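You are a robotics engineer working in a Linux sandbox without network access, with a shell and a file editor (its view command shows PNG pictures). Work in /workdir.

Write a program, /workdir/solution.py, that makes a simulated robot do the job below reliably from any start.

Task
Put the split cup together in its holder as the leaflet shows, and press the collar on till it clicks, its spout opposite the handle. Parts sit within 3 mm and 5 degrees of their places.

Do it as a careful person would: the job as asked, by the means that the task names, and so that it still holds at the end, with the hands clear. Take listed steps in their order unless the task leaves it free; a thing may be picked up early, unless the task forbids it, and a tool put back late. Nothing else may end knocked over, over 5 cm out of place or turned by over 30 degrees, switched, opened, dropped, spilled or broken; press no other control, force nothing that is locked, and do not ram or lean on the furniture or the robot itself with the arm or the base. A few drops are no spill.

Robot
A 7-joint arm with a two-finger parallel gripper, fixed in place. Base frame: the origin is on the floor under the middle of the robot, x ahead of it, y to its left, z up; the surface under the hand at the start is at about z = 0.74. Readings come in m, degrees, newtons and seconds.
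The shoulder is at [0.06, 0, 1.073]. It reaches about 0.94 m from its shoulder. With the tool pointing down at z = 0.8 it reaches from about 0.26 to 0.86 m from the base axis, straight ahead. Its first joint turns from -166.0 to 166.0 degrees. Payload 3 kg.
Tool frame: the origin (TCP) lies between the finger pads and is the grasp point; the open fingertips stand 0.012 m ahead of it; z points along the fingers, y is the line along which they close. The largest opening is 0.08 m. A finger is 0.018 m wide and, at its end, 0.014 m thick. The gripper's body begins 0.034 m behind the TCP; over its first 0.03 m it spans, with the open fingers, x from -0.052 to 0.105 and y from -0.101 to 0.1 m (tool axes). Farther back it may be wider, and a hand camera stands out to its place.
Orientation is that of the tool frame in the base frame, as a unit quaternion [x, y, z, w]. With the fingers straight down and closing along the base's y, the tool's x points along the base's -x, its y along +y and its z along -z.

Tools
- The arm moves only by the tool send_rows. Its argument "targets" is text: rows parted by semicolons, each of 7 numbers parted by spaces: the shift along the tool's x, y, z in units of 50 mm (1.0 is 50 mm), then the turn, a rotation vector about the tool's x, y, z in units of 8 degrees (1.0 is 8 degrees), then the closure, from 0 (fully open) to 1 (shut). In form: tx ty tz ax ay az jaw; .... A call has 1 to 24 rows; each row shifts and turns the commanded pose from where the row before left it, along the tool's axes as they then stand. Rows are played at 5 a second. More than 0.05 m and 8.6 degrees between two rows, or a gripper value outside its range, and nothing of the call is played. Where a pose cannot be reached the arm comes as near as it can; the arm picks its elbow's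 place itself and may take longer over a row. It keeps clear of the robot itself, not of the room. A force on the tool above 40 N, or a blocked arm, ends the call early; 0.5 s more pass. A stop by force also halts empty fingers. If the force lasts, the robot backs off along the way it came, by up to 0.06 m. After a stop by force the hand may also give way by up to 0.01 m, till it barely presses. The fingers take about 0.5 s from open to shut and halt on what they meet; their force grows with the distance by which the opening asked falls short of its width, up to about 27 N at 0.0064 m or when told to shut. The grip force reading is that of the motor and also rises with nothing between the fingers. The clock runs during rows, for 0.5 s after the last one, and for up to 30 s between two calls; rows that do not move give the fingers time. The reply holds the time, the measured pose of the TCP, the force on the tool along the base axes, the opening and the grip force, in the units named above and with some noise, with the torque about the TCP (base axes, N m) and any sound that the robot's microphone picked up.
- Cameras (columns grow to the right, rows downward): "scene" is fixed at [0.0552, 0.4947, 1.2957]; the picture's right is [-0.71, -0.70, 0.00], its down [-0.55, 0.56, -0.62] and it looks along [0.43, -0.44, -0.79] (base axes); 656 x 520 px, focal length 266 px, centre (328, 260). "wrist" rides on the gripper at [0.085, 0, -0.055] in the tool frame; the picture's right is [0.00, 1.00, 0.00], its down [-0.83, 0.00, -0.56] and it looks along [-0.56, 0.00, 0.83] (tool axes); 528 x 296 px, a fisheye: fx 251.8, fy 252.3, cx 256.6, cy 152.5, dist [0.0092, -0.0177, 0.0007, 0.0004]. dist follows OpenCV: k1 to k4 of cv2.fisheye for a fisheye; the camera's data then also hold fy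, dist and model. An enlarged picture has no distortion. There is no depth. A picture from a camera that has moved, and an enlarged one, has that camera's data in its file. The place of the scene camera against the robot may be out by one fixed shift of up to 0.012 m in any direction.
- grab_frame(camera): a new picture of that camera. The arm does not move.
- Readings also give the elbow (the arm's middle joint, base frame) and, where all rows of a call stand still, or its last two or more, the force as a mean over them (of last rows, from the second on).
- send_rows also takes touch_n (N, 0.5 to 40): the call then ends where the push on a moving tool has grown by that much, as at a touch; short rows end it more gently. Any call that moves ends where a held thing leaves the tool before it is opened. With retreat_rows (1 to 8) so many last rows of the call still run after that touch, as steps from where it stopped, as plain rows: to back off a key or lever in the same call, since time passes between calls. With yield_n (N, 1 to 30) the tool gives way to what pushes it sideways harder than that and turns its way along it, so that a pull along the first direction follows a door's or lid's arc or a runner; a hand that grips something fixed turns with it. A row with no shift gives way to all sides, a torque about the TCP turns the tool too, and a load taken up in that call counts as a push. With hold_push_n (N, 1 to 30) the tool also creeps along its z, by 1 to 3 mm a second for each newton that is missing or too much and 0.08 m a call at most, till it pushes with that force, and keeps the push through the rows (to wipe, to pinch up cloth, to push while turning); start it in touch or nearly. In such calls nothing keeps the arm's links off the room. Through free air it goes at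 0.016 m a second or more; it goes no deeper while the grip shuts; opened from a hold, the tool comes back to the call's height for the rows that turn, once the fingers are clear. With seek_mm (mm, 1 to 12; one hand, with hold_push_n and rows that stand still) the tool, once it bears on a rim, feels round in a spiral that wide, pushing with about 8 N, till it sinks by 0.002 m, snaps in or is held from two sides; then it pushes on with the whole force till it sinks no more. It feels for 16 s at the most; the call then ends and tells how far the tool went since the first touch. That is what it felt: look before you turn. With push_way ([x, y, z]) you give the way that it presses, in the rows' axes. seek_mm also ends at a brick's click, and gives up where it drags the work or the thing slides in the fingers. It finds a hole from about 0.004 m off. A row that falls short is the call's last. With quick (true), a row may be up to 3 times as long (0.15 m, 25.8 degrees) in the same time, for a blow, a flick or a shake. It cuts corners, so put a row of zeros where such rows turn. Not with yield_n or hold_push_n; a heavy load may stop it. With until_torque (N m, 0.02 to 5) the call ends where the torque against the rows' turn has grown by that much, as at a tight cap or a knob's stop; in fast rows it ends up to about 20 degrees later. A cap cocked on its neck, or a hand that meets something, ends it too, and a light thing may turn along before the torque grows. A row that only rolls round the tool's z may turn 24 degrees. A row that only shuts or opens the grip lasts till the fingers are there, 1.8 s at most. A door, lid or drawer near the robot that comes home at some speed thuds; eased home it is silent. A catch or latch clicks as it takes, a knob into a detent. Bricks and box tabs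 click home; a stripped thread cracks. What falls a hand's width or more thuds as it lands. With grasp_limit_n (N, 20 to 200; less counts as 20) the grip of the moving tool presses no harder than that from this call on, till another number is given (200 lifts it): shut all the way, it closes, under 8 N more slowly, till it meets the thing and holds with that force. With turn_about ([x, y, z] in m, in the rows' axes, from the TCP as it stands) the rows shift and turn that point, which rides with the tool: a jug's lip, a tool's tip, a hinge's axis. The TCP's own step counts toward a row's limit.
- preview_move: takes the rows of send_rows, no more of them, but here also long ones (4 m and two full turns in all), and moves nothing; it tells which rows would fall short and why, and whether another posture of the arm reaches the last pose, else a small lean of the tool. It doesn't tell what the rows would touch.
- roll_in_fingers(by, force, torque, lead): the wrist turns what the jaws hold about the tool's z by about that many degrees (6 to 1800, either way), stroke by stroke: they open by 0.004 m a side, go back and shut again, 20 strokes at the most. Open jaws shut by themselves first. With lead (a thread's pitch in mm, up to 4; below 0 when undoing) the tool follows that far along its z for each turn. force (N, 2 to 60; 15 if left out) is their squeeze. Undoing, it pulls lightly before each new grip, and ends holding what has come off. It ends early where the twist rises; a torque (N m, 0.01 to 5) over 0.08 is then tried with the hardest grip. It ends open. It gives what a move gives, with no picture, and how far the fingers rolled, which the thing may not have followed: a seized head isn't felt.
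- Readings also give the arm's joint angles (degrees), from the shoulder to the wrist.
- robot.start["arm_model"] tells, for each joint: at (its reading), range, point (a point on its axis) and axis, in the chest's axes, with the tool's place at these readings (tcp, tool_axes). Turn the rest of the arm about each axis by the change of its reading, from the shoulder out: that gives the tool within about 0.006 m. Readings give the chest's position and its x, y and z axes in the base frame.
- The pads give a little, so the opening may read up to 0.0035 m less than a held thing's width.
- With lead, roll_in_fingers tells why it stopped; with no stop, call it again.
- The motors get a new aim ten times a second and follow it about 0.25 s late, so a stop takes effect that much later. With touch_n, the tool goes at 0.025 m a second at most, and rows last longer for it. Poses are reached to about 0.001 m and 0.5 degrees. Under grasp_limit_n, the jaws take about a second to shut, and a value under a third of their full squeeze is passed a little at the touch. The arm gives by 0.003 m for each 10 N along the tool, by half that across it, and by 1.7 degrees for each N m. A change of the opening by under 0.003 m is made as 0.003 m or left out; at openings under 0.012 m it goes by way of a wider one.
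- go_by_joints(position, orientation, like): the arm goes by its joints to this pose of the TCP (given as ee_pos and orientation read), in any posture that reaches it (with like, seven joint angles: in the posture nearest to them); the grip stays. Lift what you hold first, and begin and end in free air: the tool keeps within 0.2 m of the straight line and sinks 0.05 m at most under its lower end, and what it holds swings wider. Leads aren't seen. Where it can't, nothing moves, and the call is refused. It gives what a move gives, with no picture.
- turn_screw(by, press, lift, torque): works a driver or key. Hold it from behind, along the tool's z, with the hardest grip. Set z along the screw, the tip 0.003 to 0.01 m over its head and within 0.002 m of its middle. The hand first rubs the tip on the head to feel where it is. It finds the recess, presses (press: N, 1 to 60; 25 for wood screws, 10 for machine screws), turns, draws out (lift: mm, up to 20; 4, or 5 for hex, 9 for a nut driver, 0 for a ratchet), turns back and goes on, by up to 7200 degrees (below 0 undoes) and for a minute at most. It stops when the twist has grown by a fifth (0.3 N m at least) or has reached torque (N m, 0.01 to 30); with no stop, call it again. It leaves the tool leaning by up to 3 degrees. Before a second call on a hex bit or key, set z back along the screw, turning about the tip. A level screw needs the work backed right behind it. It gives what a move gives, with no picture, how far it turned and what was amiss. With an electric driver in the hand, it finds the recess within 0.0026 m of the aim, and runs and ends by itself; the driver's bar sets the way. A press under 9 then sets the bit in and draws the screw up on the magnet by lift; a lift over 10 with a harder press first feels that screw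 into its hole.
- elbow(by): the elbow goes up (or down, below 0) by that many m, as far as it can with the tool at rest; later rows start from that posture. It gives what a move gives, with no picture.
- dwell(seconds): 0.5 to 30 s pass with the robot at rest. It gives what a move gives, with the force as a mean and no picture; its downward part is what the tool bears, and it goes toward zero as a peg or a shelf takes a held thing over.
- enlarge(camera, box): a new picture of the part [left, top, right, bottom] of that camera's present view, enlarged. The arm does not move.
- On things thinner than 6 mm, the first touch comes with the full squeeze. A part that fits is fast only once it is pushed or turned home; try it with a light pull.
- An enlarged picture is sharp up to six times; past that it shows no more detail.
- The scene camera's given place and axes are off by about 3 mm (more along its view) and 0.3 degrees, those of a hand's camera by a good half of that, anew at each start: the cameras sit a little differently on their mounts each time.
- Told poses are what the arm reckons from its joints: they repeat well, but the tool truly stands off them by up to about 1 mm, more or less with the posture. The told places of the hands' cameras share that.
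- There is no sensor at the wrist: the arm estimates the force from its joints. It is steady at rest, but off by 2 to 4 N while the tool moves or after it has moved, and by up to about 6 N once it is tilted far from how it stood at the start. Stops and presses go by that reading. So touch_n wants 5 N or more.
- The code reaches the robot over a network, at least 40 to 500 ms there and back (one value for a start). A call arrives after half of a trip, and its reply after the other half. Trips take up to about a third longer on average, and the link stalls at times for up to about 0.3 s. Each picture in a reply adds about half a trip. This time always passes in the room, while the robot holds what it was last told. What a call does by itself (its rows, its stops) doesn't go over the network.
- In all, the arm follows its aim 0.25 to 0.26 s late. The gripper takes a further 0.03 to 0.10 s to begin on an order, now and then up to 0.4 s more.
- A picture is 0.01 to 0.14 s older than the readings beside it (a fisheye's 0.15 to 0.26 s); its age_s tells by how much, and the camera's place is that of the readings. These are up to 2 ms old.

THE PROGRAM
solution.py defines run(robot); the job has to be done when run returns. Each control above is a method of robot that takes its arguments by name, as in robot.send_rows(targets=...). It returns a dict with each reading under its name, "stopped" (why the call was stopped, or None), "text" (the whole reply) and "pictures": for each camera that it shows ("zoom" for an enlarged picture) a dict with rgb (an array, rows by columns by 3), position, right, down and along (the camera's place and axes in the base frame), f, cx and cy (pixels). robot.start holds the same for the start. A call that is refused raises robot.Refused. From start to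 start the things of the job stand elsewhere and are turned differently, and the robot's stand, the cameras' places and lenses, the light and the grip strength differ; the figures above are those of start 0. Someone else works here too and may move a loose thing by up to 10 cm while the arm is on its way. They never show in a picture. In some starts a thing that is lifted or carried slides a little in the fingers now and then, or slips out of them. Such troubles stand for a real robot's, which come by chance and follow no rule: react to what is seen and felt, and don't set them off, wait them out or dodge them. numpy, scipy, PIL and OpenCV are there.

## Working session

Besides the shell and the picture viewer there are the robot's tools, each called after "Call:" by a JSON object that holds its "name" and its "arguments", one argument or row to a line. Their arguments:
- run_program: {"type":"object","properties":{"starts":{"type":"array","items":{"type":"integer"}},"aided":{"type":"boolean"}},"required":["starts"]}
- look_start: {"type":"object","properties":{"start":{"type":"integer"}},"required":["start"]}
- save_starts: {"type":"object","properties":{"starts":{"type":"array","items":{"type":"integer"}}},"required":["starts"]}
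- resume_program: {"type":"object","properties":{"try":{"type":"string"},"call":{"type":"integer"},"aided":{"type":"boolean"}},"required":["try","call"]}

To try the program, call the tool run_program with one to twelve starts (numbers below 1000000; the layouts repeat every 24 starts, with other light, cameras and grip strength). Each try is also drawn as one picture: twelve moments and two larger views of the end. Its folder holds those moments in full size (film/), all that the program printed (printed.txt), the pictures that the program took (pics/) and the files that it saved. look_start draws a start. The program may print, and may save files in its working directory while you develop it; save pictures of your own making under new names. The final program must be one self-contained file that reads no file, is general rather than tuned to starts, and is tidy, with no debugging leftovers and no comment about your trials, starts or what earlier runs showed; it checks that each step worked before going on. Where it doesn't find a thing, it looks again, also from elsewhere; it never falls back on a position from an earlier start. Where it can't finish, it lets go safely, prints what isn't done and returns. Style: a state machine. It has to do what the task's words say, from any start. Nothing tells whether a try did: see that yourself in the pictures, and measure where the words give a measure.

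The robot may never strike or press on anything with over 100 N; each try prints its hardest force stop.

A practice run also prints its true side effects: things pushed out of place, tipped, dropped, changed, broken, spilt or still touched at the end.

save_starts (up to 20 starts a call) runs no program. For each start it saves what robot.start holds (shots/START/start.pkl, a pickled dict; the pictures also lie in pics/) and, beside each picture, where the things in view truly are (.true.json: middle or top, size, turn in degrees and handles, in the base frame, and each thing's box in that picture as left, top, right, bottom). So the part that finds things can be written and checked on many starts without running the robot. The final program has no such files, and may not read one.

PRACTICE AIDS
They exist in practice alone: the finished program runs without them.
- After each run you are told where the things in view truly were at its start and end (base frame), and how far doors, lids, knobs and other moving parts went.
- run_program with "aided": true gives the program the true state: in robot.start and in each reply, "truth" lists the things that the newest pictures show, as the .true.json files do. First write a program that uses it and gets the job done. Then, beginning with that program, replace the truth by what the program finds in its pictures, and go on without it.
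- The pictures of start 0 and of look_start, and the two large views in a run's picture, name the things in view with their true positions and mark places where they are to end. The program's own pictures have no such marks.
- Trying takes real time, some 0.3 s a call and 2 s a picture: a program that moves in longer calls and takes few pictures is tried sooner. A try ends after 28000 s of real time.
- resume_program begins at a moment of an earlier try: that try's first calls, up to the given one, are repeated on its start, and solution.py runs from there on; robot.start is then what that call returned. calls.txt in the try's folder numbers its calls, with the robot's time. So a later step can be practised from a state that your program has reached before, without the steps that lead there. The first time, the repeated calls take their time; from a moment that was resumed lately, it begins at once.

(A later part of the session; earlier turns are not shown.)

Call:
{"name": "run_program", "arguments": {
  "starts": [412,413,414,415,416,417,418,419,420,421,422,423],
  "aided": false
}}

```text
start 412: the program ran to its end; ended at 310 s after 212 calls; force stops 0; side effects: none; picture: runs/085_start412/film.png
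truly, at the start (base frame, m): short divider middle [0.025, 0.758, 0.775], turned 1.0 degrees; medium divider middle [0.026, 0.662, 0.775], turned 1.0 degrees; long divider middle [0.024, 0.79, 0.775], turned 1.0 degrees; medium divider middle [0.025, 0.726, 0.775], turned 1.0 degrees; short divider middle [0.025, 0.694, 0.775], turned 1.0 degrees; slide-in handle middle [0.106, 0.517, 0.756], turned -70.0 degrees; spout collar middle [0.227, 0.536, 0.752], turned -2.0 degrees; split cup body middle [0.209, 0.687, 0.777], turned 0.0 degrees; slotted block middle [0.025, 0.726, 0.751], turned 1.0 degrees; pouring strainer middle [-0.195, 0.527, 0.757], turned 0.0 degrees
truly, at the end (base frame, m): short divider middle [0.204, 0.721, 0.779], turned 180.0 degrees; medium divider middle [0.205, 0.704, 0.779], turned 180.0 degrees; long divider middle [0.204, 0.687, 0.779], turned 0.0 degrees; medium divider middle [0.204, 0.67, 0.779], turned 180.0 degrees; short divider middle [0.204, 0.653, 0.779], turned 180.0 degrees; slide-in handle middle [0.281, 0.687, 0.782], turned 0.0 degrees; spout collar middle [0.2, 0.687, 0.812], turned 0.0 degrees; split cup body middle [0.209, 0.687, 0.777], turned 0.0 degrees; slotted block middle [0.025, 0.729, 0.751], turned 2.0 degrees; split cup leaflet middle [0.19, 0.962, 0.873], turned 8.0 degrees
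Done: the dividers and the handle are in their seats, and the collar has clicked.

start 413: the program ran to its end; ended at 363 s after 215 calls; force stops 0; side effects: none; picture: runs/085_start413/film.png
truly, at the start (base frame, m): short divider middle [0.003, 0.524, 0.775], turned 0.0 degrees; medium divider middle [0.003, 0.428, 0.775], turned 0.0 degrees; long divider middle [0.003, 0.556, 0.775], turned 0.0 degrees; medium divider middle [0.003, 0.492, 0.775], turned 0.0 degrees; short divider middle [0.003, 0.46, 0.775], turned 0.0 degrees; slide-in handle middle [0.198, 0.479, 0.756], turned 177.0 degrees; spout collar middle [0.359, 0.595, 0.752], turned 44.0 degrees; slotted block middle [0.003, 0.492, 0.751], turned 0.0 degrees; split cup body middle [0.159, 0.587, 0.777], turned 0.0 degrees; split cup leaflet middle [0.158, 0.872, 0.873], turned -9.0 degrees; drip tray middle [-0.245, 0.602, 0.747], turned 0.0 degrees; pouring strainer middle [-0.245, 0.427, 0.757], turned 0.0 degrees
truly, at the end (base frame, m): short divider middle [0.154, 0.621, 0.779], turned 0.0 degrees; medium divider middle [0.155, 0.57, 0.779], turned 0.0 degrees; long divider middle [0.154, 0.588, 0.779], turned 1.0 degrees; medium divider middle [0.155, 0.605, 0.779], turned -180.0 degrees; short divider middle [0.155, 0.554, 0.779], turned 0.0 degrees; slide-in handle middle [0.231, 0.588, 0.782], turned 0.0 degrees; spout collar middle [0.151, 0.588, 0.812], turned 0.0 degrees; split cup body middle [0.159, 0.588, 0.777], turned 0.0 degrees; slotted block middle [0.003, 0.492, 0.751], turned 0.0 degrees; split cup leaflet middle [0.158, 0.872, 0.873], turned -9.0 degrees
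Done: the dividers and the handle are in their seats, and the collar has clicked.

start 414: the program ran to its end; ended at 312 s after 204 calls; force stops 0; side effects: none; picture: runs/085_start414/film.png
truly, at the start (base frame, m): short divider middle [0.499, 0.544, 0.775], turned -38.0 degrees; medium divider middle [0.439, 0.469, 0.775], turned -38.0 degrees; long divider middle [0.519, 0.569, 0.775], turned -38.0 degrees; medium divider middle [0.479, 0.519, 0.775], turned -38.0 degrees; short divider middle [0.459, 0.494, 0.775], turned -38.0 degrees; slide-in handle middle [0.738, 0.199, 0.756], turned -117.0 degrees; spout collar middle [0.801, 0.319, 0.752], turned -158.0 degrees; slotted block middle [0.479, 0.519, 0.751], turned -38.0 degrees; pouring strainer middle [0.27, 0.617, 0.757], turned -45.0 degrees
truly, at the end (base frame, m): short divider middle [0.641, 0.425, 0.779], turned 134.0 degrees; medium divider middle [0.678, 0.46, 0.779], turned 134.0 degrees; long divider middle [0.666, 0.448, 0.779], turned 134.0 degrees; medium divider middle [0.653, 0.436, 0.779], turned 134.0 degrees; short divider middle [0.69, 0.471, 0.779], turned 134.0 degrees; slide-in handle middle [0.72, 0.392, 0.782], turned -46.0 degrees; spout collar middle [0.664, 0.45, 0.812], turned -46.0 degrees; split cup body middle [0.669, 0.444, 0.777], turned -46.0 degrees; slotted block middle [0.479, 0.519, 0.751], turned -39.0 degrees; split cup leaflet middle [0.867, 0.635, 0.873], turned -45.0 degrees
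Done: the dividers and the handle are in their seats, and the collar has clicked.

start 415: the program ran to its end; ended at 304 s after 193 calls; force stops 0; side effects: none; picture: runs/085_start415/film.png
truly, at the start (base frame, m): short divider middle [0.466, 0.462, 0.775], turned -80.0 degrees; medium divider middle [0.372, 0.445, 0.775], turned -80.0 degrees; long divider middle [0.498, 0.468, 0.775], turned -80.0 degrees; medium divider middle [0.435, 0.457, 0.775], turned -80.0 degrees; short divider middle [0.403, 0.451, 0.775], turned -80.0 degrees; slide-in handle middle [0.419, 0.151, 0.756], turned -106.0 degrees; spout collar middle [0.586, 0.122, 0.752], turned 61.0 degrees; slotted block middle [0.435, 0.457, 0.751], turned -80.0 degrees; drip tray middle [0.252, 0.599, 0.747], turned -45.0 degrees; pouring strainer middle [0.129, 0.475, 0.757], turned -45.0 degrees; split cup body middle [0.528, 0.302, 0.777], turned -45.0 degrees
truly, at the end (base frame, m): short divider middle [0.549, 0.33, 0.779], turned -46.0 degrees; medium divider middle [0.537, 0.318, 0.779], turned -46.0 degrees; long divider middle [0.524, 0.306, 0.779], turned -45.0 degrees; medium divider middle [0.512, 0.293, 0.779], turned -46.0 degrees; short divider middle [0.5, 0.283, 0.779], turned -46.0 degrees; slide-in handle middle [0.578, 0.251, 0.782], turned -46.0 degrees; spout collar middle [0.522, 0.309, 0.812], turned -46.0 degrees; split cup body middle [0.527, 0.303, 0.777], turned -46.0 degrees; slotted block middle [0.436, 0.457, 0.751], turned -80.0 degrees; split cup leaflet middle [0.713, 0.512, 0.873], turned -54.0 degrees
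Done: the dividers and the handle are in their seats, and the collar has clicked.

start 416: the program ran to its end; ended at 346 s after 212 calls; force stops 0; side effects: none; picture: runs/085_start416/film.png
truly, at the start (base frame, m): short divider middle [-0.009, 0.803, 0.775], turned -4.0 degrees; medium divider middle [-0.017, 0.707, 0.775], turned -4.0 degrees; long divider middle [-0.007, 0.835, 0.775], turned -4.0 degrees; medium divider middle [-0.012, 0.771, 0.775], turned -4.0 degrees; short divider middle [-0.014, 0.739, 0.775], turned -4.0 degrees; slide-in handle middle [0.35, 0.597, 0.756], turned -129.0 degrees; spout collar middle [0.34, 0.723, 0.752], turned -3.0 degrees; split cup body middle [0.159, 0.737, 0.777], turned 0.0 degrees; slotted block middle [-0.012, 0.771, 0.751], turned -4.0 degrees; pouring strainer middle [-0.245, 0.577, 0.757], turned 0.0 degrees
truly, at the end (base frame, m): short divider middle [0.154, 0.772, 0.779], turned 1.0 degrees; medium divider middle [0.154, 0.755, 0.779], turned 1.0 degrees; long divider middle [0.155, 0.737, 0.779], turned -179.0 degrees; medium divider middle [0.156, 0.721, 0.779], turned 1.0 degrees; short divider middle [0.156, 0.704, 0.779], turned 1.0 degrees; slide-in handle middle [0.232, 0.739, 0.782], turned 1.0 degrees; spout collar middle [0.151, 0.738, 0.812], turned 0.0 degrees; split cup body middle [0.159, 0.738, 0.777], turned 1.0 degrees; slotted block middle [-0.01, 0.786, 0.751], turned -5.0 degrees; split cup leaflet middle [0.13, 1.007, 0.873], turned 1.0 degrees
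Done: the dividers and the handle are in their seats, and the collar has clicked.

start 417: the program ran to its end; ended at 306 s after 194 calls; force stops 0; side effects: none; picture: runs/085_start417/film.png
truly, at the start (base frame, m): short divider middle [0.549, 0.558, 0.775], turned -80.0 degrees; medium divider middle [0.454, 0.542, 0.775], turned -80.0 degrees; long divider middle [0.58, 0.564, 0.775], turned -80.0 degrees; medium divider middle [0.517, 0.553, 0.775], turned -80.0 degrees; short divider middle [0.486, 0.547, 0.775], turned -80.0 degrees; slide-in handle middle [0.495, 0.366, 0.756], turned 91.0 degrees; spout collar middle [0.663, 0.202, 0.752], turned -26.0 degrees; pouring strainer middle [0.235, 0.581, 0.757], turned -45.0 degrees
truly, at the end (base frame, m): short divider middle [0.608, 0.387, 0.779], turned -45.0 degrees; medium divider middle [0.644, 0.423, 0.779], turned -44.0 degrees; long divider middle [0.632, 0.411, 0.779], turned -44.0 degrees; medium divider middle [0.62, 0.399, 0.779], turned -44.0 degrees; short divider middle [0.655, 0.436, 0.779], turned -45.0 degrees; slide-in handle middle [0.687, 0.358, 0.782], turned -44.0 degrees; spout collar middle [0.629, 0.414, 0.812], turned -45.0 degrees; split cup body middle [0.634, 0.408, 0.777], turned -44.0 degrees; slotted block middle [0.518, 0.553, 0.751], turned -80.0 degrees; split cup leaflet middle [0.83, 0.575, 0.873], turned -35.0 degrees
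Done: the dividers and the handle are in their seats, and the collar has clicked.

start 418: the program ran to its end; ended at 383 s after 204 calls; force stops 0; side effects: none; picture: runs/085_start418/film.png
truly, at the start (base frame, m): short divider middle [0.091, 0.677, 0.775], turned 3.0 degrees; medium divider middle [0.096, 0.581, 0.775], turned 3.0 degrees; long divider middle [0.09, 0.709, 0.775], turned 3.0 degrees; medium divider middle [0.093, 0.645, 0.775], turned 3.0 degrees; short divider middle [0.094, 0.613, 0.775], turned 3.0 degrees; slide-in handle middle [0.404, 0.606, 0.756], turned -99.0 degrees; spout collar middle [0.436, 0.707, 0.752], turned 180.0 degrees; pouring strainer middle [-0.145, 0.577, 0.757], turned 0.0 degrees; small white canvas middle [-0.365, 0.647, 0.748], turned 0.0 degrees; drip tray middle [-0.145, 0.752, 0.747], turned 0.0 degrees; slotted block middle [0.093, 0.645, 0.751], turned 3.0 degrees
truly, at the end (base frame, m): short divider middle [0.255, 0.772, 0.779], turned 180.0 degrees; medium divider middle [0.255, 0.755, 0.779], turned 180.0 degrees; long divider middle [0.255, 0.738, 0.779], turned 179.0 degrees; medium divider middle [0.255, 0.721, 0.779], turned 180.0 degrees; short divider middle [0.254, 0.704, 0.779], turned 179.0 degrees; slide-in handle middle [0.332, 0.737, 0.782], turned 0.0 degrees; spout collar middle [0.251, 0.738, 0.812], turned -1.0 degrees; split cup body middle [0.259, 0.738, 0.777], turned 0.0 degrees; split cup leaflet middle [0.225, 0.955, 0.873], turned 12.0 degrees; slotted block middle [0.093, 0.645, 0.751], turned 3.0 degrees
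Done: the dividers and the handle are in their seats, and the collar has clicked.

start 419: the program ran to its end; ended at 315 s after 197 calls; force stops 0; side effects: none; picture: runs/085_start419/film.png
truly, at the start (base frame, m): short divider middle [0.345, 0.526, 0.775], turned -10.0 degrees; medium divider middle [0.329, 0.431, 0.775], turned -10.0 degrees; long divider middle [0.35, 0.557, 0.775], turned -10.0 degrees; medium divider middle [0.34, 0.494, 0.775], turned -10.0 degrees; short divider middle [0.335, 0.463, 0.775], turned -10.0 degrees; slide-in handle middle [0.571, 0.271, 0.756], turned -83.0 degrees; spout collar middle [0.688, 0.353, 0.752], turned 135.0 degrees; slotted block middle [0.34, 0.494, 0.751], turned -10.0 degrees; split cup body middle [0.528, 0.444, 0.777], turned -45.0 degrees; pouring strainer middle [0.129, 0.617, 0.757], turned -45.0 degrees; drip tray middle [0.252, 0.74, 0.747], turned -45.0 degrees
truly, at the end (base frame, m): short divider middle [0.501, 0.423, 0.779], turned 135.0 degrees; medium divider middle [0.537, 0.46, 0.779], turned 135.0 degrees; long divider middle [0.525, 0.447, 0.779], turned 135.0 degrees; medium divider middle [0.513, 0.435, 0.779], turned 135.0 degrees; short divider middle [0.549, 0.471, 0.779], turned 135.0 degrees; slide-in handle middle [0.58, 0.393, 0.782], turned -45.0 degrees; spout collar middle [0.522, 0.45, 0.812], turned -45.0 degrees; split cup body middle [0.528, 0.444, 0.777], turned -45.0 degrees; slotted block middle [0.34, 0.494, 0.751], turned -10.0 degrees; split cup leaflet middle [0.75, 0.63, 0.873], turned -55.0 degrees
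Done: the dividers and the handle are in their seats, and the collar has clicked.

start 420: the program ran to its end; ended at 309 s after 204 calls; force stops 0; side effects: none; picture: runs/085_start420/film.png
truly, at the start (base frame, m): short divider middle [0.118, 0.65, 0.775], turned 2.0 degrees; medium divider middle [0.121, 0.554, 0.775], turned 2.0 degrees; long divider middle [0.117, 0.682, 0.775], turned 2.0 degrees; medium divider middle [0.119, 0.618, 0.775], turned 2.0 degrees; short divider middle [0.12, 0.586, 0.775], turned 2.0 degrees; slide-in handle middle [0.285, 0.488, 0.756], turned 20.0 degrees; spout collar middle [0.442, 0.605, 0.752], turned -4.0 degrees; pouring strainer middle [-0.145, 0.477, 0.757], turned 0.0 degrees; drip tray middle [-0.145, 0.652, 0.747], turned 0.0 degrees; small white canvas middle [-0.365, 0.547, 0.748], turned 0.0 degrees; cork block middle [-0.365, 0.697, 0.75], turned 0.0 degrees; slotted block middle [0.119, 0.618, 0.751], turned 2.0 degrees
truly, at the end (base frame, m): short divider middle [0.255, 0.603, 0.779], turned 180.0 degrees; medium divider middle [0.255, 0.654, 0.779], turned 180.0 degrees; long divider middle [0.255, 0.637, 0.779], turned 180.0 degrees; medium divider middle [0.255, 0.62, 0.779], turned 180.0 degrees; short divider middle [0.255, 0.671, 0.779], turned 180.0 degrees; slide-in handle middle [0.332, 0.637, 0.782], turned 0.0 degrees; spout collar middle [0.251, 0.637, 0.812], turned 0.0 degrees; split cup body middle [0.259, 0.637, 0.777], turned 0.0 degrees; slotted block middle [0.119, 0.62, 0.751], turned 2.0 degrees; split cup leaflet middle [0.224, 0.909, 0.873], turned 13.0 degrees
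Done: the dividers and the handle are in their seats, and the collar has clicked.

start 421: the program ran to its end; ended at 328 s after 204 calls; force stops 0; side effects: none; picture: runs/085_start421/film.png
truly, at the start (base frame, m): short divider middle [0.045, 0.707, 0.775], turned -35.0 degrees; medium divider middle [-0.01, 0.629, 0.775], turned -35.0 degrees; long divider middle [0.064, 0.734, 0.775], turned -35.0 degrees; medium divider middle [0.027, 0.681, 0.775], turned -35.0 degrees; short divider middle [0.009, 0.655, 0.775], turned -35.0 degrees; slide-in handle middle [0.373, 0.599, 0.756], turned 9.0 degrees; spout collar middle [0.38, 0.712, 0.752], turned -2.0 degrees; pouring strainer middle [-0.195, 0.577, 0.757], turned 0.0 degrees; slotted block middle [0.027, 0.681, 0.751], turned -35.0 degrees
truly, at the end (base frame, m): short divider middle [0.205, 0.771, 0.779], turned 0.0 degrees; medium divider middle [0.205, 0.755, 0.779], turned 0.0 degrees; long divider middle [0.205, 0.738, 0.779], turned 0.0 degrees; medium divider middle [0.206, 0.72, 0.779], turned 0.0 degrees; short divider middle [0.205, 0.704, 0.779], turned 0.0 degrees; slide-in handle middle [0.282, 0.738, 0.782], turned 0.0 degrees; spout collar middle [0.201, 0.738, 0.812], turned 0.0 degrees; split cup body middle [0.209, 0.738, 0.777], turned 0.0 degrees; slotted block middle [0.027, 0.682, 0.751], turned -35.0 degrees; split cup leaflet middle [0.163, 0.996, 0.873], turned 5.0 degrees
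Done: the dividers and the handle are in their seats, and the collar has clicked.

start 422: the program ran to its end; ended at 311 s after 200 calls; force stops 0; side effects: none; picture: runs/085_start422/film.png
truly, at the start (base frame, m): short divider middle [0.413, 0.507, 0.775], turned -35.0 degrees; medium divider middle [0.359, 0.428, 0.775], turned -35.0 degrees; long divider middle [0.432, 0.533, 0.775], turned -35.0 degrees; medium divider middle [0.395, 0.481, 0.775], turned -35.0 degrees; short divider middle [0.377, 0.454, 0.775], turned -35.0 degrees; slide-in handle middle [0.341, 0.303, 0.756], turned -21.0 degrees; spout collar middle [0.614, 0.205, 0.752], turned 178.0 degrees; split cup body middle [0.528, 0.373, 0.777], turned -45.0 degrees; slotted block middle [0.395, 0.481, 0.751], turned -35.0 degrees
truly, at the end (base frame, m): short divider middle [0.548, 0.401, 0.779], turned 136.0 degrees; medium divider middle [0.536, 0.389, 0.779], turned 135.0 degrees; long divider middle [0.525, 0.376, 0.779], turned 135.0 degrees; medium divider middle [0.513, 0.364, 0.779], turned 135.0 degrees; short divider middle [0.501, 0.353, 0.779], turned 135.0 degrees; slide-in handle middle [0.58, 0.323, 0.782], turned -45.0 degrees; spout collar middle [0.522, 0.379, 0.812], turned -45.0 degrees; split cup body middle [0.528, 0.374, 0.777], turned -45.0 degrees; slotted block middle [0.396, 0.481, 0.751], turned -35.0 degrees; split cup leaflet middle [0.703, 0.573, 0.873], turned -50.0 degrees
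Done: the dividers and the handle are in their seats, and the collar has clicked.

start 423: the program ran to its end; ended at 921 s after 424 calls; force stops 0; side effects: none; picture: runs/085_start423/film.png
truly, at the start (base frame, m): short divider middle [0.532, 0.596, 0.775], turned -8.0 degrees; medium divider middle [0.52, 0.5, 0.775], turned -8.0 degrees; long divider middle [0.536, 0.627, 0.775], turned -8.0 degrees; medium divider middle [0.528, 0.564, 0.775], turned -8.0 degrees; short divider middle [0.524, 0.532, 0.775], turned -8.0 degrees; slide-in handle middle [0.705, 0.483, 0.756], turned 159.0 degrees; spout collar middle [0.681, 0.2, 0.752], turned -39.0 degrees; pouring strainer middle [0.235, 0.581, 0.757], turned -45.0 degrees; slotted block middle [0.528, 0.564, 0.751], turned -8.0 degrees; split cup body middle [0.634, 0.409, 0.777], turned -45.0 degrees; drip tray middle [0.359, 0.705, 0.747], turned -45.0 degrees
truly, at the end (base frame, m): short divider middle [0.655, 0.435, 0.779], turned 135.0 degrees; medium divider middle [0.644, 0.423, 0.779], turned 135.0 degrees; long divider middle [0.631, 0.411, 0.779], turned 135.0 degrees; medium divider middle [0.62, 0.399, 0.779], turned 135.0 degrees; short divider middle [0.608, 0.387, 0.779], turned 135.0 degrees; slide-in handle middle [0.686, 0.358, 0.782], turned -45.0 degrees; spout collar middle [0.628, 0.414, 0.812], turned -46.0 degrees; split cup body middle [0.634, 0.409, 0.777], turned -45.0 degrees; slotted block middle [0.528, 0.564, 0.751], turned -8.0 degrees; split cup leaflet middle [0.833, 0.576, 0.873], turned -44.0 degrees
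Done: the dividers and the handle are in their seats, and the collar has clicked.
```

```bash
cd /workdir && sed -n 560,1130p solution.py
```

```text
    outward = heading(azimuth(tool[:3, 3]))
    wrist = tool[:3, 3] - 0.2104 * tool[:3, 2] - 0.088 * outward - SHOULDER
    fold = np.arccos(min((0.393 ** 2 + length(wrist) ** 2 - 0.327 ** 2) / (2 * 0.393 * length(wrist)), 1))
    return angle_between(wrist, -UP) - 12 - np.degrees(fold + np.arctan2(tool[:3, 2] @ outward, -tool[2, 2]))


def strain(tool):
    """What speaks against a pose of the tool for the arm's sake."""
    spare = spare_reach(tool)
    return awkwardness(tool) / 5 + max(12 - wrist_bend(tool), 0) / 5 + max(0.01 - spare, 0) * 100 - spare


def within_reach(tool, pivot=None, stroke=0.0):
    """The tool, leaned outward about a pivot just so far that the arm reaches it and a stroke beyond."""
    pivot = tool[:3, 3] if pivot is None else pivot
    for lean in np.arange(0, 40, 0.25):
        leaned = turned_about(tool, turn(*heading(azimuth(pivot) - 90) * lean), pivot)
        if spare_reach(advanced(leaned, stroke)) > 0.004:
            break
    return leaned


def advanced(tool, by):
    """The tool moved along its fingers."""
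    return shifted(tool, by * tool[:3, 2])


def at_height(tool, z):
    return shifted(tool, (z - tool[2, 3]) * UP)


def path_between(start, target, step):
    """Poses along a straight line, with the wrist turning the way that keeps it within its range."""
    ends = np.array([np.r_[tool[:3, 3], np.hstack(yaw_and_tilt(tool))] for tool in (start, target)])
    way = ends[1] - ends[0]
    count = int(max(length(way[:3]) / step, (abs(way[3]) + length(way[4:])) / 7)) + 1
    return [turned_about(downward(row[:3], row[3]), turn(*row[4:]), row[:3])
            for row in np.linspace(*ends, count + 1)[1:]]


class Mishap(Exception):
    """A move ended early: the arm was blocked or fell short, or what it held left the fingers."""


class Arm:
    """Moves the tool to poses of the base frame, and takes pictures with the wrist camera."""

    def __init__(self, robot):
        self.robot = robot
        self.read(robot.start)
        self.aim, self.opening, self.mount = self.tool, FULL_OPENING, CAMERA_MOUNT
        self.white = white_of(robot.start["pictures"]["wrist"])
        self.first_view, self.first_tool = View(robot.start["pictures"]["wrist"], self.white), self.tool

    def read(self, reply):
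        self.tool = pose(reply["ee_pos"], Rotation.from_quat(reply["orientation"]).as_matrix())
        self.width, self.joints, self.heard = reply["width"], reply["joint angles"], str(reply.get("heard", ""))

    def rows(self, poses):
        """The text of the rows that lead from the last aim through these poses."""
        steps = [change_between(before, after) for before, after in zip([self.aim, *poses], poses)]
        rows = [[*step[:3] / 50, *step[3:] / 8, 1 - self.opening / FULL_OPENING] for step in steps]
        return "; ".join(" ".join(f"{x:.5f}" for x in row) for row in rows)

    def play(self, poses, touch=None):
        """Plays a row for each pose. Tells whether a touch of the given force ended them."""
        guard = {"touch_n": touch} if touch else {}
        for first in range(0, len(poses), 24):
            batch = poses[first:first + 24]
            reply = self.robot.send_rows(targets=self.rows(batch), **guard)
            self.read(reply)
            stopped = reply["stopped"] or ("fell short" if length(change_between(batch[-1], self.tool)) > 20 else "")
            self.aim = self.tool if stopped else batch[-1]
            if "as much as was asked" in stopped:
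                return True
            if stopped:
                raise Mishap(stopped)
        return False

    def go(self, target, step=0.03, touch=None, pressing=False):
        """Moves straight to a pose and stands still. Tells whether a touch ended the move."""
        target = within_reach(target)
        touched = self.play([*path_between(self.aim, target, step), target], touch)
        if not touched and not pressing:
            # Rows are steps from the last aim, so what is known of that aim is kept true to the readings.
            miss = change_between(self.aim, self.tool)
            self.aim = moved(self.aim, miss * (0.4 if length(miss[:3]) < 1.5 else 1))
        return touched

    def draw_along(self, by, push):
        """Moves sideways and all the while presses down on what the fingertips touch."""
        poses = [shifted(self.aim, by * share) for share in np.linspace(0, 1, 24)]
        self.read(self.robot.send_rows(targets=self.rows(poses), hold_push_n=push))
        self.aim = self.tool

    def can_go(self, *targets):
        """Whether the arm would reach these poses, one after the other."""
        return "fall short" not in self.robot.preview_move(targets=self.rows(targets))["text"]

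    def unwind(self, target):
        """Takes the posture in which the arm stands in one upright plane at a pose, if there is a way to it."""
        position, orientation = target[:3, 3], Rotation.from_matrix(target[:3, :3]).as_quat()
        ahead = azimuth(position)
        plane = [ahead, -10, 0, 130, 0, 60, ahead - yaw_and_tilt(target)[0]]
        with suppress(self.robot.Refused):
            self.read(self.robot.go_by_joints(position=position.tolist(), orientation=orientation.tolist(), like=plane))
            self.aim = self.tool

    def lift_elbow(self):
        """Takes the elbow as high as it goes with the tool at rest."""
        with suppress(self.robot.Refused):
            self.read(self.robot.elbow(by=0.3))

    def rise(self, z):
        if self.aim[2, 3] < z - 0.005:
            self.go(at_height(self.aim, z))

    def get_clear(self, z):
        """Rises to a height, by the joints if the arm has come up against the robot's own body."""
        try:
            self.rise(z)
        except Mishap:
            self.unwind(downward((*self.tool[:2, 3], z + 0.05), yaw_and_tilt(self.tool)[0]))

    def travel(self, target):
        """Goes to a pose by way of a height at which the hand is clear of the work."""
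        self.rise(min(target[2, 3], RIM_Z + 0.08))
        self.go(target)

    def set_opening(self, opening):
        self.opening = opening
        self.play([self.aim] * 2)

    def picture(self, points=None, margin=0.0):
        """The wrist camera's whole picture, or the enlarged part of it that holds the points and a margin."""
        if points is None:
            return self.robot.grab_frame(camera="wrist")["pictures"]["wrist"]
        points = place(self.first_tool @ inverse(self.tool), points)
        pixels, border = self.first_view.project(points), margin * self.first_view.scale(points.mean(0))
        size = np.array(self.first_view.size[::-1])
        low = np.clip(pixels.min(0) - border, 0, size - 40)
        high = np.clip(pixels.max(0) + border, low + 40, size)
        return self.robot.enlarge(camera="wrist", box=[int(x) for x in (*low, *high)])["pictures"]["zoom"]

    def look(self, solids=None, frame=None, margin=0.01):
        """A view of everything, or a close one of solids that stand at a pose."""
        picture = self.picture() if solids is None else self.picture(place(frame, np.vstack(solids)), margin)
        return View(picture, self.white, place(self.tool, self.mount)).without(finger_shape(self.width), self.tool)


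# ---------------------------------------------------------------- the parts

MISSING, ENTERED, SEATED = "missing", "entered", "seated"
HOVER_Z = RIM_Z + 0.05


@dataclass
class Grip:
    """A way to hold a part."""
    pose: np.ndarray        # of the tool, in the part's frame
    width: float            # of the part there
    opening: float          # of the fingers around it
    drawback: float = 0.0

    def squeezed(self, hold):
        """A part's pose in the tool once the fingers have centred it and laid its faces flat to their own."""
        faces = hold @ self.pose
        twist = turn(*np.degrees(np.cross(faces[:3, 1], (0, 1, 0))))
        return shifted(turned_about(hold, twist, faces[:3, 3]), np.array([0, -faces[1, 3], 0]))


@dataclass
class Plan:
    """How a part is to be moved: where it is, the grip on it, and where it goes."""
    stand: np.ndarray
    grip: Grip
    goal: np.ndarray

    @property
    def take(self):
        """The tool's pose as it takes the part."""
        return self.stand @ self.grip.pose

    @property
    def put(self):
        """The tool's pose as it lets go."""
        return self.goal @ self.grip.pose

    @property
    def tool(self):
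        """The pose for taking the part, leaned where the arm needs that."""
        return within_reach(self.take)

    @property
    def hover(self):
        """From where the part gets a last close look."""
        return downward((*self.tool[:2, 3], HOVER_Z), yaw_and_tilt(self.tool)[0])


class Part:
    """A part of the cup. Its seat is a pose in the cup's frame."""
    name: str
    colour: tuple
    shape: list
    held_shape: list        # what shows of it in its colour between the fingers
    least_area: float       # of its patch in a picture,
    least_stray_area: float  # and of one that is worth a close look after a slip
    rest: Rest              # as it is laid out
    grips: list             # by which it can be fitted
    seat: np.ndarray
    height: float
    least_overlap: float    # with the fingers, for it to be carried on
    mouth: np.ndarray       # the point of it that enters first
    travel: float           # from entering to its seat
    least_depth: float      # before it may be let go
    play: float             # with which it enters
    grip_spread: tuple      # of its pose: as it is gripped,
    held_spread: tuple      # as it is carried,
    slid_spread: tuple      # and after sliding in the fingers
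    lookalikes: list        # turns about its middle that change its look but little
    alike = (0,)            # yaws that leave it the same
    twists = (0,)           # yaws by which it may slide round in the fingers
    astray = False          # whether it may lie anyhow, after a slip

    def sight(self, view, expected=None):
        """The best sighting of the part as it is laid out, or None; of two alike, the one near where it is expected."""
        def distance(sighting):
            return 0 if expected is None else length((sighting.middle - expected)[:2])

        def merit(sighting):
            return sighting.score - 4 * np.clip(distance(sighting), 0.015, 0.06)

        def best_from(seeds):
            rough = [sighting for seed in seeds for sighting in match(view, self.colour, self.rest, seed)[:3]]
            return [refined([view], self.colour, self.rest, sighting.pose)
                    for sighting in sorted(rough, key=merit)[-6:] if sighting.score > 0.2]

        found = best_from(patches(view, self.colour, self.least_area))
        again = ([max(found, key=merit).middle] if found else []) + ([] if expected is None else [expected])
        found += best_from(map(view.project, again))
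        if found and expected is not None:
            best, nearest = max(found, key=merit), min(found, key=distance)
            guesses = self.close_guesses(best.pose) + self.close_guesses(nearest.pose)
            found = [refined([view], self.colour, rest, guess) for rest, guess in guesses]
        return max(found, key=merit, default=None)

    def close_guesses(self, rough):
        """What a rough pose may turn out to be from close above."""
        return [(self.rest, rough)]

    def fallen_into(self, cup):
        """Poses in which the part tends to come to rest in the cup."""
        return []

    def sight_anyhow(self, views, spot, likely=()):
        """The best sighting of the part near a spot, however it lies; some poses may be more likely than others."""
        anyhow = replace(self.rest, shape=self.shape, spread=(8, 8, 8, 15, 15, 15))

        def merit(sighting):
            return sum(sighting.score + refined([view], self.colour, anyhow, sighting.pose).score for view in views)

        def best_of(guesses):
            return max((refined(views, self.colour, anyhow, guess) for guess in guesses), key=merit)

        likely = sorted(likely, key=lambda one: sum(agreement(view, self.shape, self.colour, one) for view in views))
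        found = best_of(tumbled_poses(views, self.shape, self.colour, spot)[:24:3] + likely[-8:])
        middle = pose(middle_of(self.shape))
        found = best_of([found.pose @ middle @ pose(rotation=flip) @ inverse(middle) for flip in self.lookalikes])
        tidy = refined(views, self.colour, self.rest, self.rest.at(found.middle, bearing(found.pose[:3, 0])))
        return tidy if tidy.score > found.score - 0.05 else found

    def rescues(self, stand, cup, spot):
        """Plans that take the part from where it has fallen to a bare spot or onto the cup, nearer to being fitted."""
        raise NotImplementedError

    def marks(self):
        """Points on the part that the hand has to stay clear of."""
        return np.vstack(self.shape)

    def deepest(self, hold):
        """How far the part is led in while it is held."""
        return self.travel + 2 * MM

    def settled(self, hold, grip):
        """A measured hold, put right where the fingers fix it better than a picture does."""
        return hold

    def overlap(self, hold):
        """How far the fingers reach down the part."""
        return self.height - place(inverse(hold), (0, 0, FINGERTIP))[2]

    def seating(self, view, cup, felt=False):
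        """Whether the part is missing, has entered or is seated, by a picture and by whether it was felt to be home."""
        raise NotImplementedError


class Divider(Part):
    """A plate that stands in the slotted block, and slides down one of the cup's five slots."""
    height, least_overlap = 58 * MM, 8 * MM
    mouth, travel, least_depth, play = np.zeros(3), 58 * MM, 8 * MM, 0.6 * MM
    least_area, least_stray_area, alike = 1.2e-4, 2.4e-4, (0, 180)
    grips = [Grip(downward((0, 0, z * MM), 180), 3 * MM, 12 * MM, (z - 40) / 8) for z in (40, 48)]
    lookalikes = [turn(), turn(y=180)]
    grip_spread, held_spread, slid_spread = (2, 1, .05, 2, .1, 1), (.05, 1, .5, 1, .05, 1), (.05, 1, 5, 1, .05, 1)

    def __init__(self, kind, colour, size, slot):
        self.name, self.colour, self.size, self.shape = f"{kind} divider", colour, size, divider_shape(size)
        self.seat = pose((0, slot * 17 * MM, -58 * MM))
        self.top = box((-size / 2, size / 2), (-1.5, 1.5), (58,))
        self.held_shape = [self.top, box((size / 2,), (-1.5, 1.5), (3, 58))]
        above_block = [box((-size / 2, size / 2), (-1.5, 1.5), (16, 58))]
        self.rest = Rest(above_block, np.eye(3), BLOCK_Z, range(0, 180, 3), (5, 5, 0.1, 1.5, 0.1, 8))

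    def close_guesses(self, rough):
        return [(replace(self.rest, shape=shape), spun(rough, yaw) @ pose((x * MM, 0, 0)))
                for shape in (self.shape, self.held_shape) for yaw in self.alike for x in (0, -6, 6)]

    def fallen_into(self, cup):
        rests = [Rest(self.shape, turn(y=-slope) @ turn(x=90), CUP_FLOOR_Z) for slope in (40, 80)]
        aslant = [rest.at(cup[:3, 3] + aside * MM * heading(yaw), yaw)
                  for rest, aside, yaw in itertools.product(rests, (0, 6, 14), range(0, 360, 10))]
        wedges = np.random.default_rng(0).uniform((-20, -38, -20, -20, -25, 0), (20, 38, 20, 20, 25, 180), (1200, 6))
        centred = pose(-middle_of(self.shape))
        return aslant + [cup @ pose(np.array(middle) * MM, turn(z=yaw) @ turn(x=lean) @ turn(y=roll)) @ centred
                         for *middle, yaw, lean, roll in wedges]

    def edge_grips(self):
        """Grips across the plate's height: square to one face, or aslant at an end."""
        face = pose(middle_of(self.shape), turn(x=-90))
        spots = [(x, 0, 10.5) for x in (0, -20, 20)] + [(end * (self.size / 2 - 3), end * 40, 6) for end in (1, -1)]
        for (x, swing, back), yaw in itertools.product(spots, (0, 180)):
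            tool = face @ pose((x * MM, 0, 0), turn(y=swing)) @ downward(back * MM * UP, yaw)
            yield Grip(tool, 58 * MM, 70 * MM, abs(x) / 40 + abs(swing) / 20)

    def face_grips(self):
        """Grips on the plate's faces, all round its border."""
        half = self.size / 2
        borders = ((0, 29, half), (90, half, 29), (180, 29, half), (270, half, 29))
        for (side, reach, span), along, lean in itertools.product(borders, (-1, 0, 1), (-30, 0, 30)):
            tip = pose(np.array([along * (span - 12), 0, reach - 13]) * MM, turn(y=lean))
            tool = pose(middle_of(self.shape), turn(y=side)) @ tip @ downward(FINGERTIP * UP, 0)
            yield Grip(tool, 3 * MM, 13 * MM, 1 + abs(along) / 4)

    def levelled(self, stand):
        """A pose that is nearly flat, made quite so: fingers that lean at all would miss one of the thin edges."""
        middle, normal = place(stand, middle_of(self.shape)), stand[:3, 1] * np.sign(stand[2, 1])
        if abs(stand[2, 1]) < np.cos(np.radians(6)):
            return stand
        flat = turned_about(stand, turn(*np.degrees(np.cross(normal, UP))), middle)
        return shifted(flat, max(TABLE_Z + 1.5 * MM - middle[2], 0) * UP)

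    @staticmethod
    def raised(flat):
        """The pose to which it is scooped up from lying flat on the cup."""
        return shifted(flat @ pose(rotation=turn(x=-52)), 6 * MM * UP)

    def rescues(self, stand, cup, spot):
        """Taken by its edges it goes flat onto the cup, jutting out; taken by its faces it is tipped onto the table."""
        def scooping(flat):
            return min(strain(spun(self.raised(flat), yaw) @ self.grips[1].pose) for yaw in self.alike)

        on_cup = min((cup @ pose((17 * heading(side) + 1.5 * UP) * MM, turn(z=side + 90) @ turn(x=90))
                      for side in (45, -45)), key=scooping)
        for face in (spun(self.levelled(stand), yaw) for yaw in self.alike):
            for grip in self.edge_grips():
                yield Plan(face, grip, on_cup)
            for grip in self.face_grips():
                tipped = turn(x=25) @ FINGERS_DOWN @ grip.pose[:3, :3].T
                yield Plan(face, grip, Rest(self.shape, tipped, TABLE_Z).at(spot, azimuth(spot)))

    def marks(self):
        half = self.size / 2
        return np.array([(x, 0, z) for x in np.linspace(-half, half, 11) for z in np.linspace(0, 58, 7)]) * MM

    def deepest(self, hold):
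        return self.height - self.overlap(hold) - 2 * MM

    def settled(self, hold, grip):
        return grip.squeezed(hold)

    def seating(self, view, cup, felt=False):
        millimetre, inside = view.scale(cup[:3, 3]) * MM, view.draw(CUP_BODY, cup)[0]
        frames = [shifted(cup @ self.seat, rise * MM * UP) for rise in range(0, 50, 2)]
        tops = [view.draw([self.top], frame)[0] for frame in frames]
        bodies = [grown(view.draw(self.shape, frame)[0], round(1.5 * millimetre)) for frame in frames]
        bands = [inside * (grown(top, round(5 * millimetre)) > body) for top, body in zip(tops, bodies)]
        in_slot = [view.share(self.colour, top) > 0.25 and view.share(self.colour, band) < 0.12
                   for top, band in zip(tops, bands)]
        may_jut = max(view.share(self.colour, top > bodies[0]) for top in tops[2:]) > 0.15
        if in_slot[0] and (felt or not may_jut):
            return SEATED
        return ENTERED if any(in_slot) and not felt else MISSING


class Handle(Part):
    """Its key slides down the slot on the outside of the cup."""
    name, colour, least_area, least_stray_area = "handle", PURPLE, 3e-4, 1.2e-4
    shape = held_shape = HANDLE_SHAPE
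    rest = Rest(shape, np.eye(3), TABLE_Z)
    lookalikes = [turn(), turn(z=180)]
    seat = pose((77.15 * MM, 0, -41.5 * MM))
    height, least_overlap = 32 * MM, 7 * MM
    mouth, travel, least_depth, play = np.array([-21.25 * MM, 0, 0]), 33 * MM, 8 * MM, 0.3 * MM
    grips = [Grip(downward((1 * MM, 0, z * MM), yaw), 13.6 * MM, 32 * MM, (z - 20) / 10 + (180 - yaw) / 500)
             for z in (20, 28, 36) for yaw in (180, 0)]
    grip_spread, held_spread, slid_spread = (2, .5, .05, 1, .1, 1), (.1, .3, .2, .3, .1, .3), (.5, .5, 5, 1, 1, 1)

    def rescues(self, stand, cup, spot):
        """It is taken across any of its sides and left on its feet, else on its side, else just turned round."""
        sides = [((0, 0, 22), turn(z=90), 45.5), ((14, 0, 22), turn(), 13.6), ((0, 0, 26), turn(), 13.6),
                 ((17.5, 0, 16), turn(x=90), 31.7), ((-17, 0, 16), turn(x=90), 32)]
        swings = np.arange(0, 360, 22.5)
        # Let go at a slant, it drops the rest of the way onto its feet or its side.
        aims = [(turn(x=roll), 0) for roll in (0, 12, -12)] + [(turn(y=25), 1), (turn(y=-25), 1)]
        aims += [(turn(x=roll), 5) for roll in (90, -90, 105, -105, 120, -120)] + [(stand[:3, :3], 10)]
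        for (point, across, width), swing, yaw, back in itertools.product(sides, swings, (0, 180), (0, 9)):
            tool = pose(np.array(point) * MM, across @ turn(y=swing)) @ downward(back * MM * UP, yaw)
            for rotation, drawback in aims if tilt_of(stand @ tool) < 50 else []:
                tilt = tilt_of(pose(rotation=rotation) @ tool)
                grip = Grip(tool, width * MM, (width + 16) * MM, drawback + tilt / 40 + back / 18)
                for way in range(0, 360, 30) if tilt < 58 else []:
                    goal = Rest(self.shape, rotation, TABLE_Z).at(spot, way)
                    if length(change_between(stand, goal)[3:]) > 55:
                        yield Plan(stand, grip, goal)

    def seating(self, view, cup, felt=False):
        guesses = [shifted(cup @ self.seat, rise * MM * UP) for rise in (0, 10, 20)]
        support = best_fit(view, self.shape[2:], self.colour, guesses, (.5, 2, 5, 1, 1, 2))[1]
        return MISSING if support < 0.5 else SEATED if felt else ENTERED


class Collar(Part):
    """It goes over the rim with its tab over the handle's slot, which puts its spout opposite the handle."""
    name, colour, least_area, least_stray_area = "collar", PURPLE, 1e-3, 2e-3
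    shape = held_shape = COLLAR_SHAPE
    rest = Rest(shape, np.eye(3), TABLE_Z)
    lookalikes = [turn(z=yaw) @ turn(x=flip) for yaw in range(0, 360, 20) for flip in (0, 180)]
    twists = (0, -3, 3, -6, 6, -9, 9)
    seat = pose((0, 0, -7.5 * MM))
    height, least_overlap = 23.7 * MM, 7.5 * MM
    mouth, travel, least_depth, play = np.zeros(3), 7.5 * MM, 4 * MM, 0.4 * MM
    grips = [Grip(downward((55.25 * heading(angle) + 24.7 * UP) * MM, angle + side), 3 * MM, 16 * MM)
             for angle in range(-140, 141, 10) for side in (90, -90)]
    grip_spread, held_spread, slid_spread = (2, 2, .5, 2, 2, 2), (1, 1, 1, 1.5, 1.5, 1.5), (2, 2, 5, 3, 3, 2)

    def rescues(self, stand, cup, spot):
        return [Plan(stand, grip, self.rest.at(spot, bearing(stand[:3, 0]))) for grip in self.grips]

    def seating(self, view, cup, felt=False):
        seat = cup @ self.seat
        found, support = fit([view], self.shape, self.colour, seat, (1, 1, 2, 2, 2, 3))
        miss = change_between(seat, found)
        in_place = support > 0.6 and length(miss[:3]) < 3 and length(miss[3:]) < 4
        return MISSING if not in_place else SEATED if felt else ENTERED


def parts_in_order():
    """The parts in the order of the leaflet."""
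    return [Divider("long", RED, 99, 0), Divider("medium", TEAL, 92, 1), Divider("medium", TEAL, 92, -1),
            Divider("short", YELLOW, 69, 2), Divider("short", YELLOW, 69, -2), Handle(), Collar()]


# ---------------------------------------------------------------- choosing and measuring a hold

CARRY_GAP = 35 * MM
TOUCH_N = 10
LEAST_SUPPORT = 0.45
GRIP_ERRORS = [np.array([x, 0, 0]) * MM for x in (-7, -3, 3, 7)]
SLIDES = [np.array([0, 0, z]) * MM for z in (2, 8, 14, 20, 26)]


def hand_boxes(opening):
    """Boxes around the fingers, their links, the gripper's body and the camera, by two corners in the tool's frame."""
    gap = opening / 2 / MM
    return np.array([((-10, -gap - 15, -99), (10, gap + 15, 12)), ((-10, -gap - 32, -99), (10, gap + 32, -12)),
                     ((-52, -101, -99), (35, 101, -34)), ((35, -25, -99), (105, 25, -34))]) * MM


def finger_room(opening):
    """Points that the fingertips take up, in the tool's frame."""
    gap = opening / 2 / MM
    return np.vstack(both_sides(box((-8, 0, 8), (gap + 2, gap + 8, gap + 13), (-8, 0, 8))))


def clearance(tool, opening, points):
    """How far the hand stays from points; below 0 it meets them."""
    local = place(inverse(tool), points)
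    return min(np.maximum(low - local, local - high).max(1).min() for low, high in hand_boxes(opening))


def above_table(tool, opening):
    """How far the hand's lowest corner stays above the table."""
    return tool[2, 3] + (hand_boxes(opening) * tool[2, :3]).min(1).sum(1).min() - TABLE_Z


class Surroundings:
    """What lies around a stray part: points on known things, and views of the table, the first from high above."""

    def __init__(self, obstacles, views, stray, cup):
        self.obstacles, self.views, self.middle, self.cup = obstacles, views, stray.middle, cup[:3, 3]
        self.free = np.maximum(views[0].likeness(BARE_WOOD), grown(views[0].draw(stray.rest.shape, stray.pose)[0], 3))

    def clutter(self, points):
        """How much of the table under some points isn't bare, the stray part aside."""
        pixels = self.views[0].project(points * (1, 1, 0) + TABLE_Z * UP)
        return 1 - (sample(self.free, pixels) * self.views[0].shows(pixels)).mean()

    def crowding(self, tool, opening):
        """How much of the fingers' place no view shows as free air, with bare table behind it."""
        points = place(tool, finger_room(opening))
        sights = [(view, view.project(points)) for view in self.views]
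        seen = [sample(view.likeness(BARE_WOOD), pixels) * view.shows(pixels) for view, pixels in sights]
        return 1 - np.max(seen, 0).mean()

    def room(self, plan):
        """How far the hand stays from known things and from the table, at both ends of a plan."""
        tools, opening = (plan.take, shifted(plan.put, 3 * MM * UP)), plan.grip.opening
        return min(min(clearance(tool, opening, self.obstacles), above_table(tool, opening)) for tool in tools)

    def hindrance(self, spot):
        """What speaks against a spot of the table for taking a part up there."""
        around = spot + [far * heading(way) for far in (0.02, 0.045, 0.06, 0.075) for way in range(0, 360, 15)]
        tall = self.obstacles[self.obstacles[:, 2] > BLOCK_Z + 0.015]
        too_far = max(0.03 - spare_reach(downward(spot, 0)), 0)
        too_near = max(0.4 - length((spot - SHOULDER)[:2]), 0)
        too_tight = max(0.115 - np.hypot(*(tall - spot).T[:2]).min(), 0)
        return self.clutter(around) + 30 * too_far + 5 * too_near + 10 * too_tight

    def bare_spot(self):
        """A spot near the cup where a part can be set down and taken anew."""
        spots = [self.cup + far * heading(way) - 0.05 * UP for far in (0.18, 0.23) for way in range(0, 360, 10)]
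        return min(spots, key=self.hindrance)

    def way_out(self, face, plans, tight_spots, failed):
        """For drawing a part, given by points on it, to where a plan has room: the shut hand's pose, and the shift."""
        takes = {plan.take.round(4).tobytes(): plan for plan in plans if tilt_of(plan.take) < 25}.values()

        def hardship(plan, by):
            tool, opening = shifted(plan.take, by), plan.grip.opening
            return (strain(tool) + 10 * self.clutter(place(tool, finger_room(opening)))
                    + 400 * max(0.01 - clearance(tool, opening, self.obstacles), 0))

        def way_cost(by):
            end = self.middle + by
            blocked = np.maximum.accumulate([self.clutter(face + step) > 0.05 for step in np.linspace(0, by, 12)])
            shove = length(by) * blocked.mean()
            tightness = sum(max(0.1 - length(end - spot), 0) for spot in tight_spots)
            return (self.hindrance(end) + min((hardship(plan, by) for plan in takes), default=0) + 20 * tightness
                    + 0.5 * length(by) + 10 * shove + 100 * max(shove - 0.025, 0))

        def tool_cost(tool):
            way = [shifted(tool, shift * share) for share in (0, 0.25, 0.5, 1)]
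            return (max(strain(step) + 400 * max(0.01 - clearance(step, 0, self.obstacles), 0) for step in way)
                    + 40 * length(tool[:3, 3] - self.middle) + 60 * tool[2, 3] + tilt_of(tool) / 20
                    + 4 * self.clutter(place(tool, finger_room(0)))
                    + sum(length(change_between(tool, bad)) < 25 for bad in failed))

        shifts = [far * heading(way) for way in range(0, 360, 10) for far in np.arange(0.02, 0.19, 0.02)]
        shift = min(shifts, key=way_cost)
        tools = [advanced(downward(tip, yaw) @ pose(rotation=turn(y=lean)), -FINGERTIP)
                 for tip in (self.middle + face[::4]) / 2 for yaw in range(0, 360, 20) for lean in (0, 12)]
        return min(tools, key=tool_cost), shift


# ---------------------------------------------------------------- the job

class Job:
    """The state machine. Each state is a method that does one step, checks it and returns the next state."""
    MOST_VISITS = 16
    LOOKOUTS = [(0, 0), (0, 0.17), (0, -0.17), (-0.15, 0), (0, 0.33), (0, -0.33)]
    # Azimuth, distance from the shoulder's axis, height and yaw: off the mast, over the shoulder and to the front.
```

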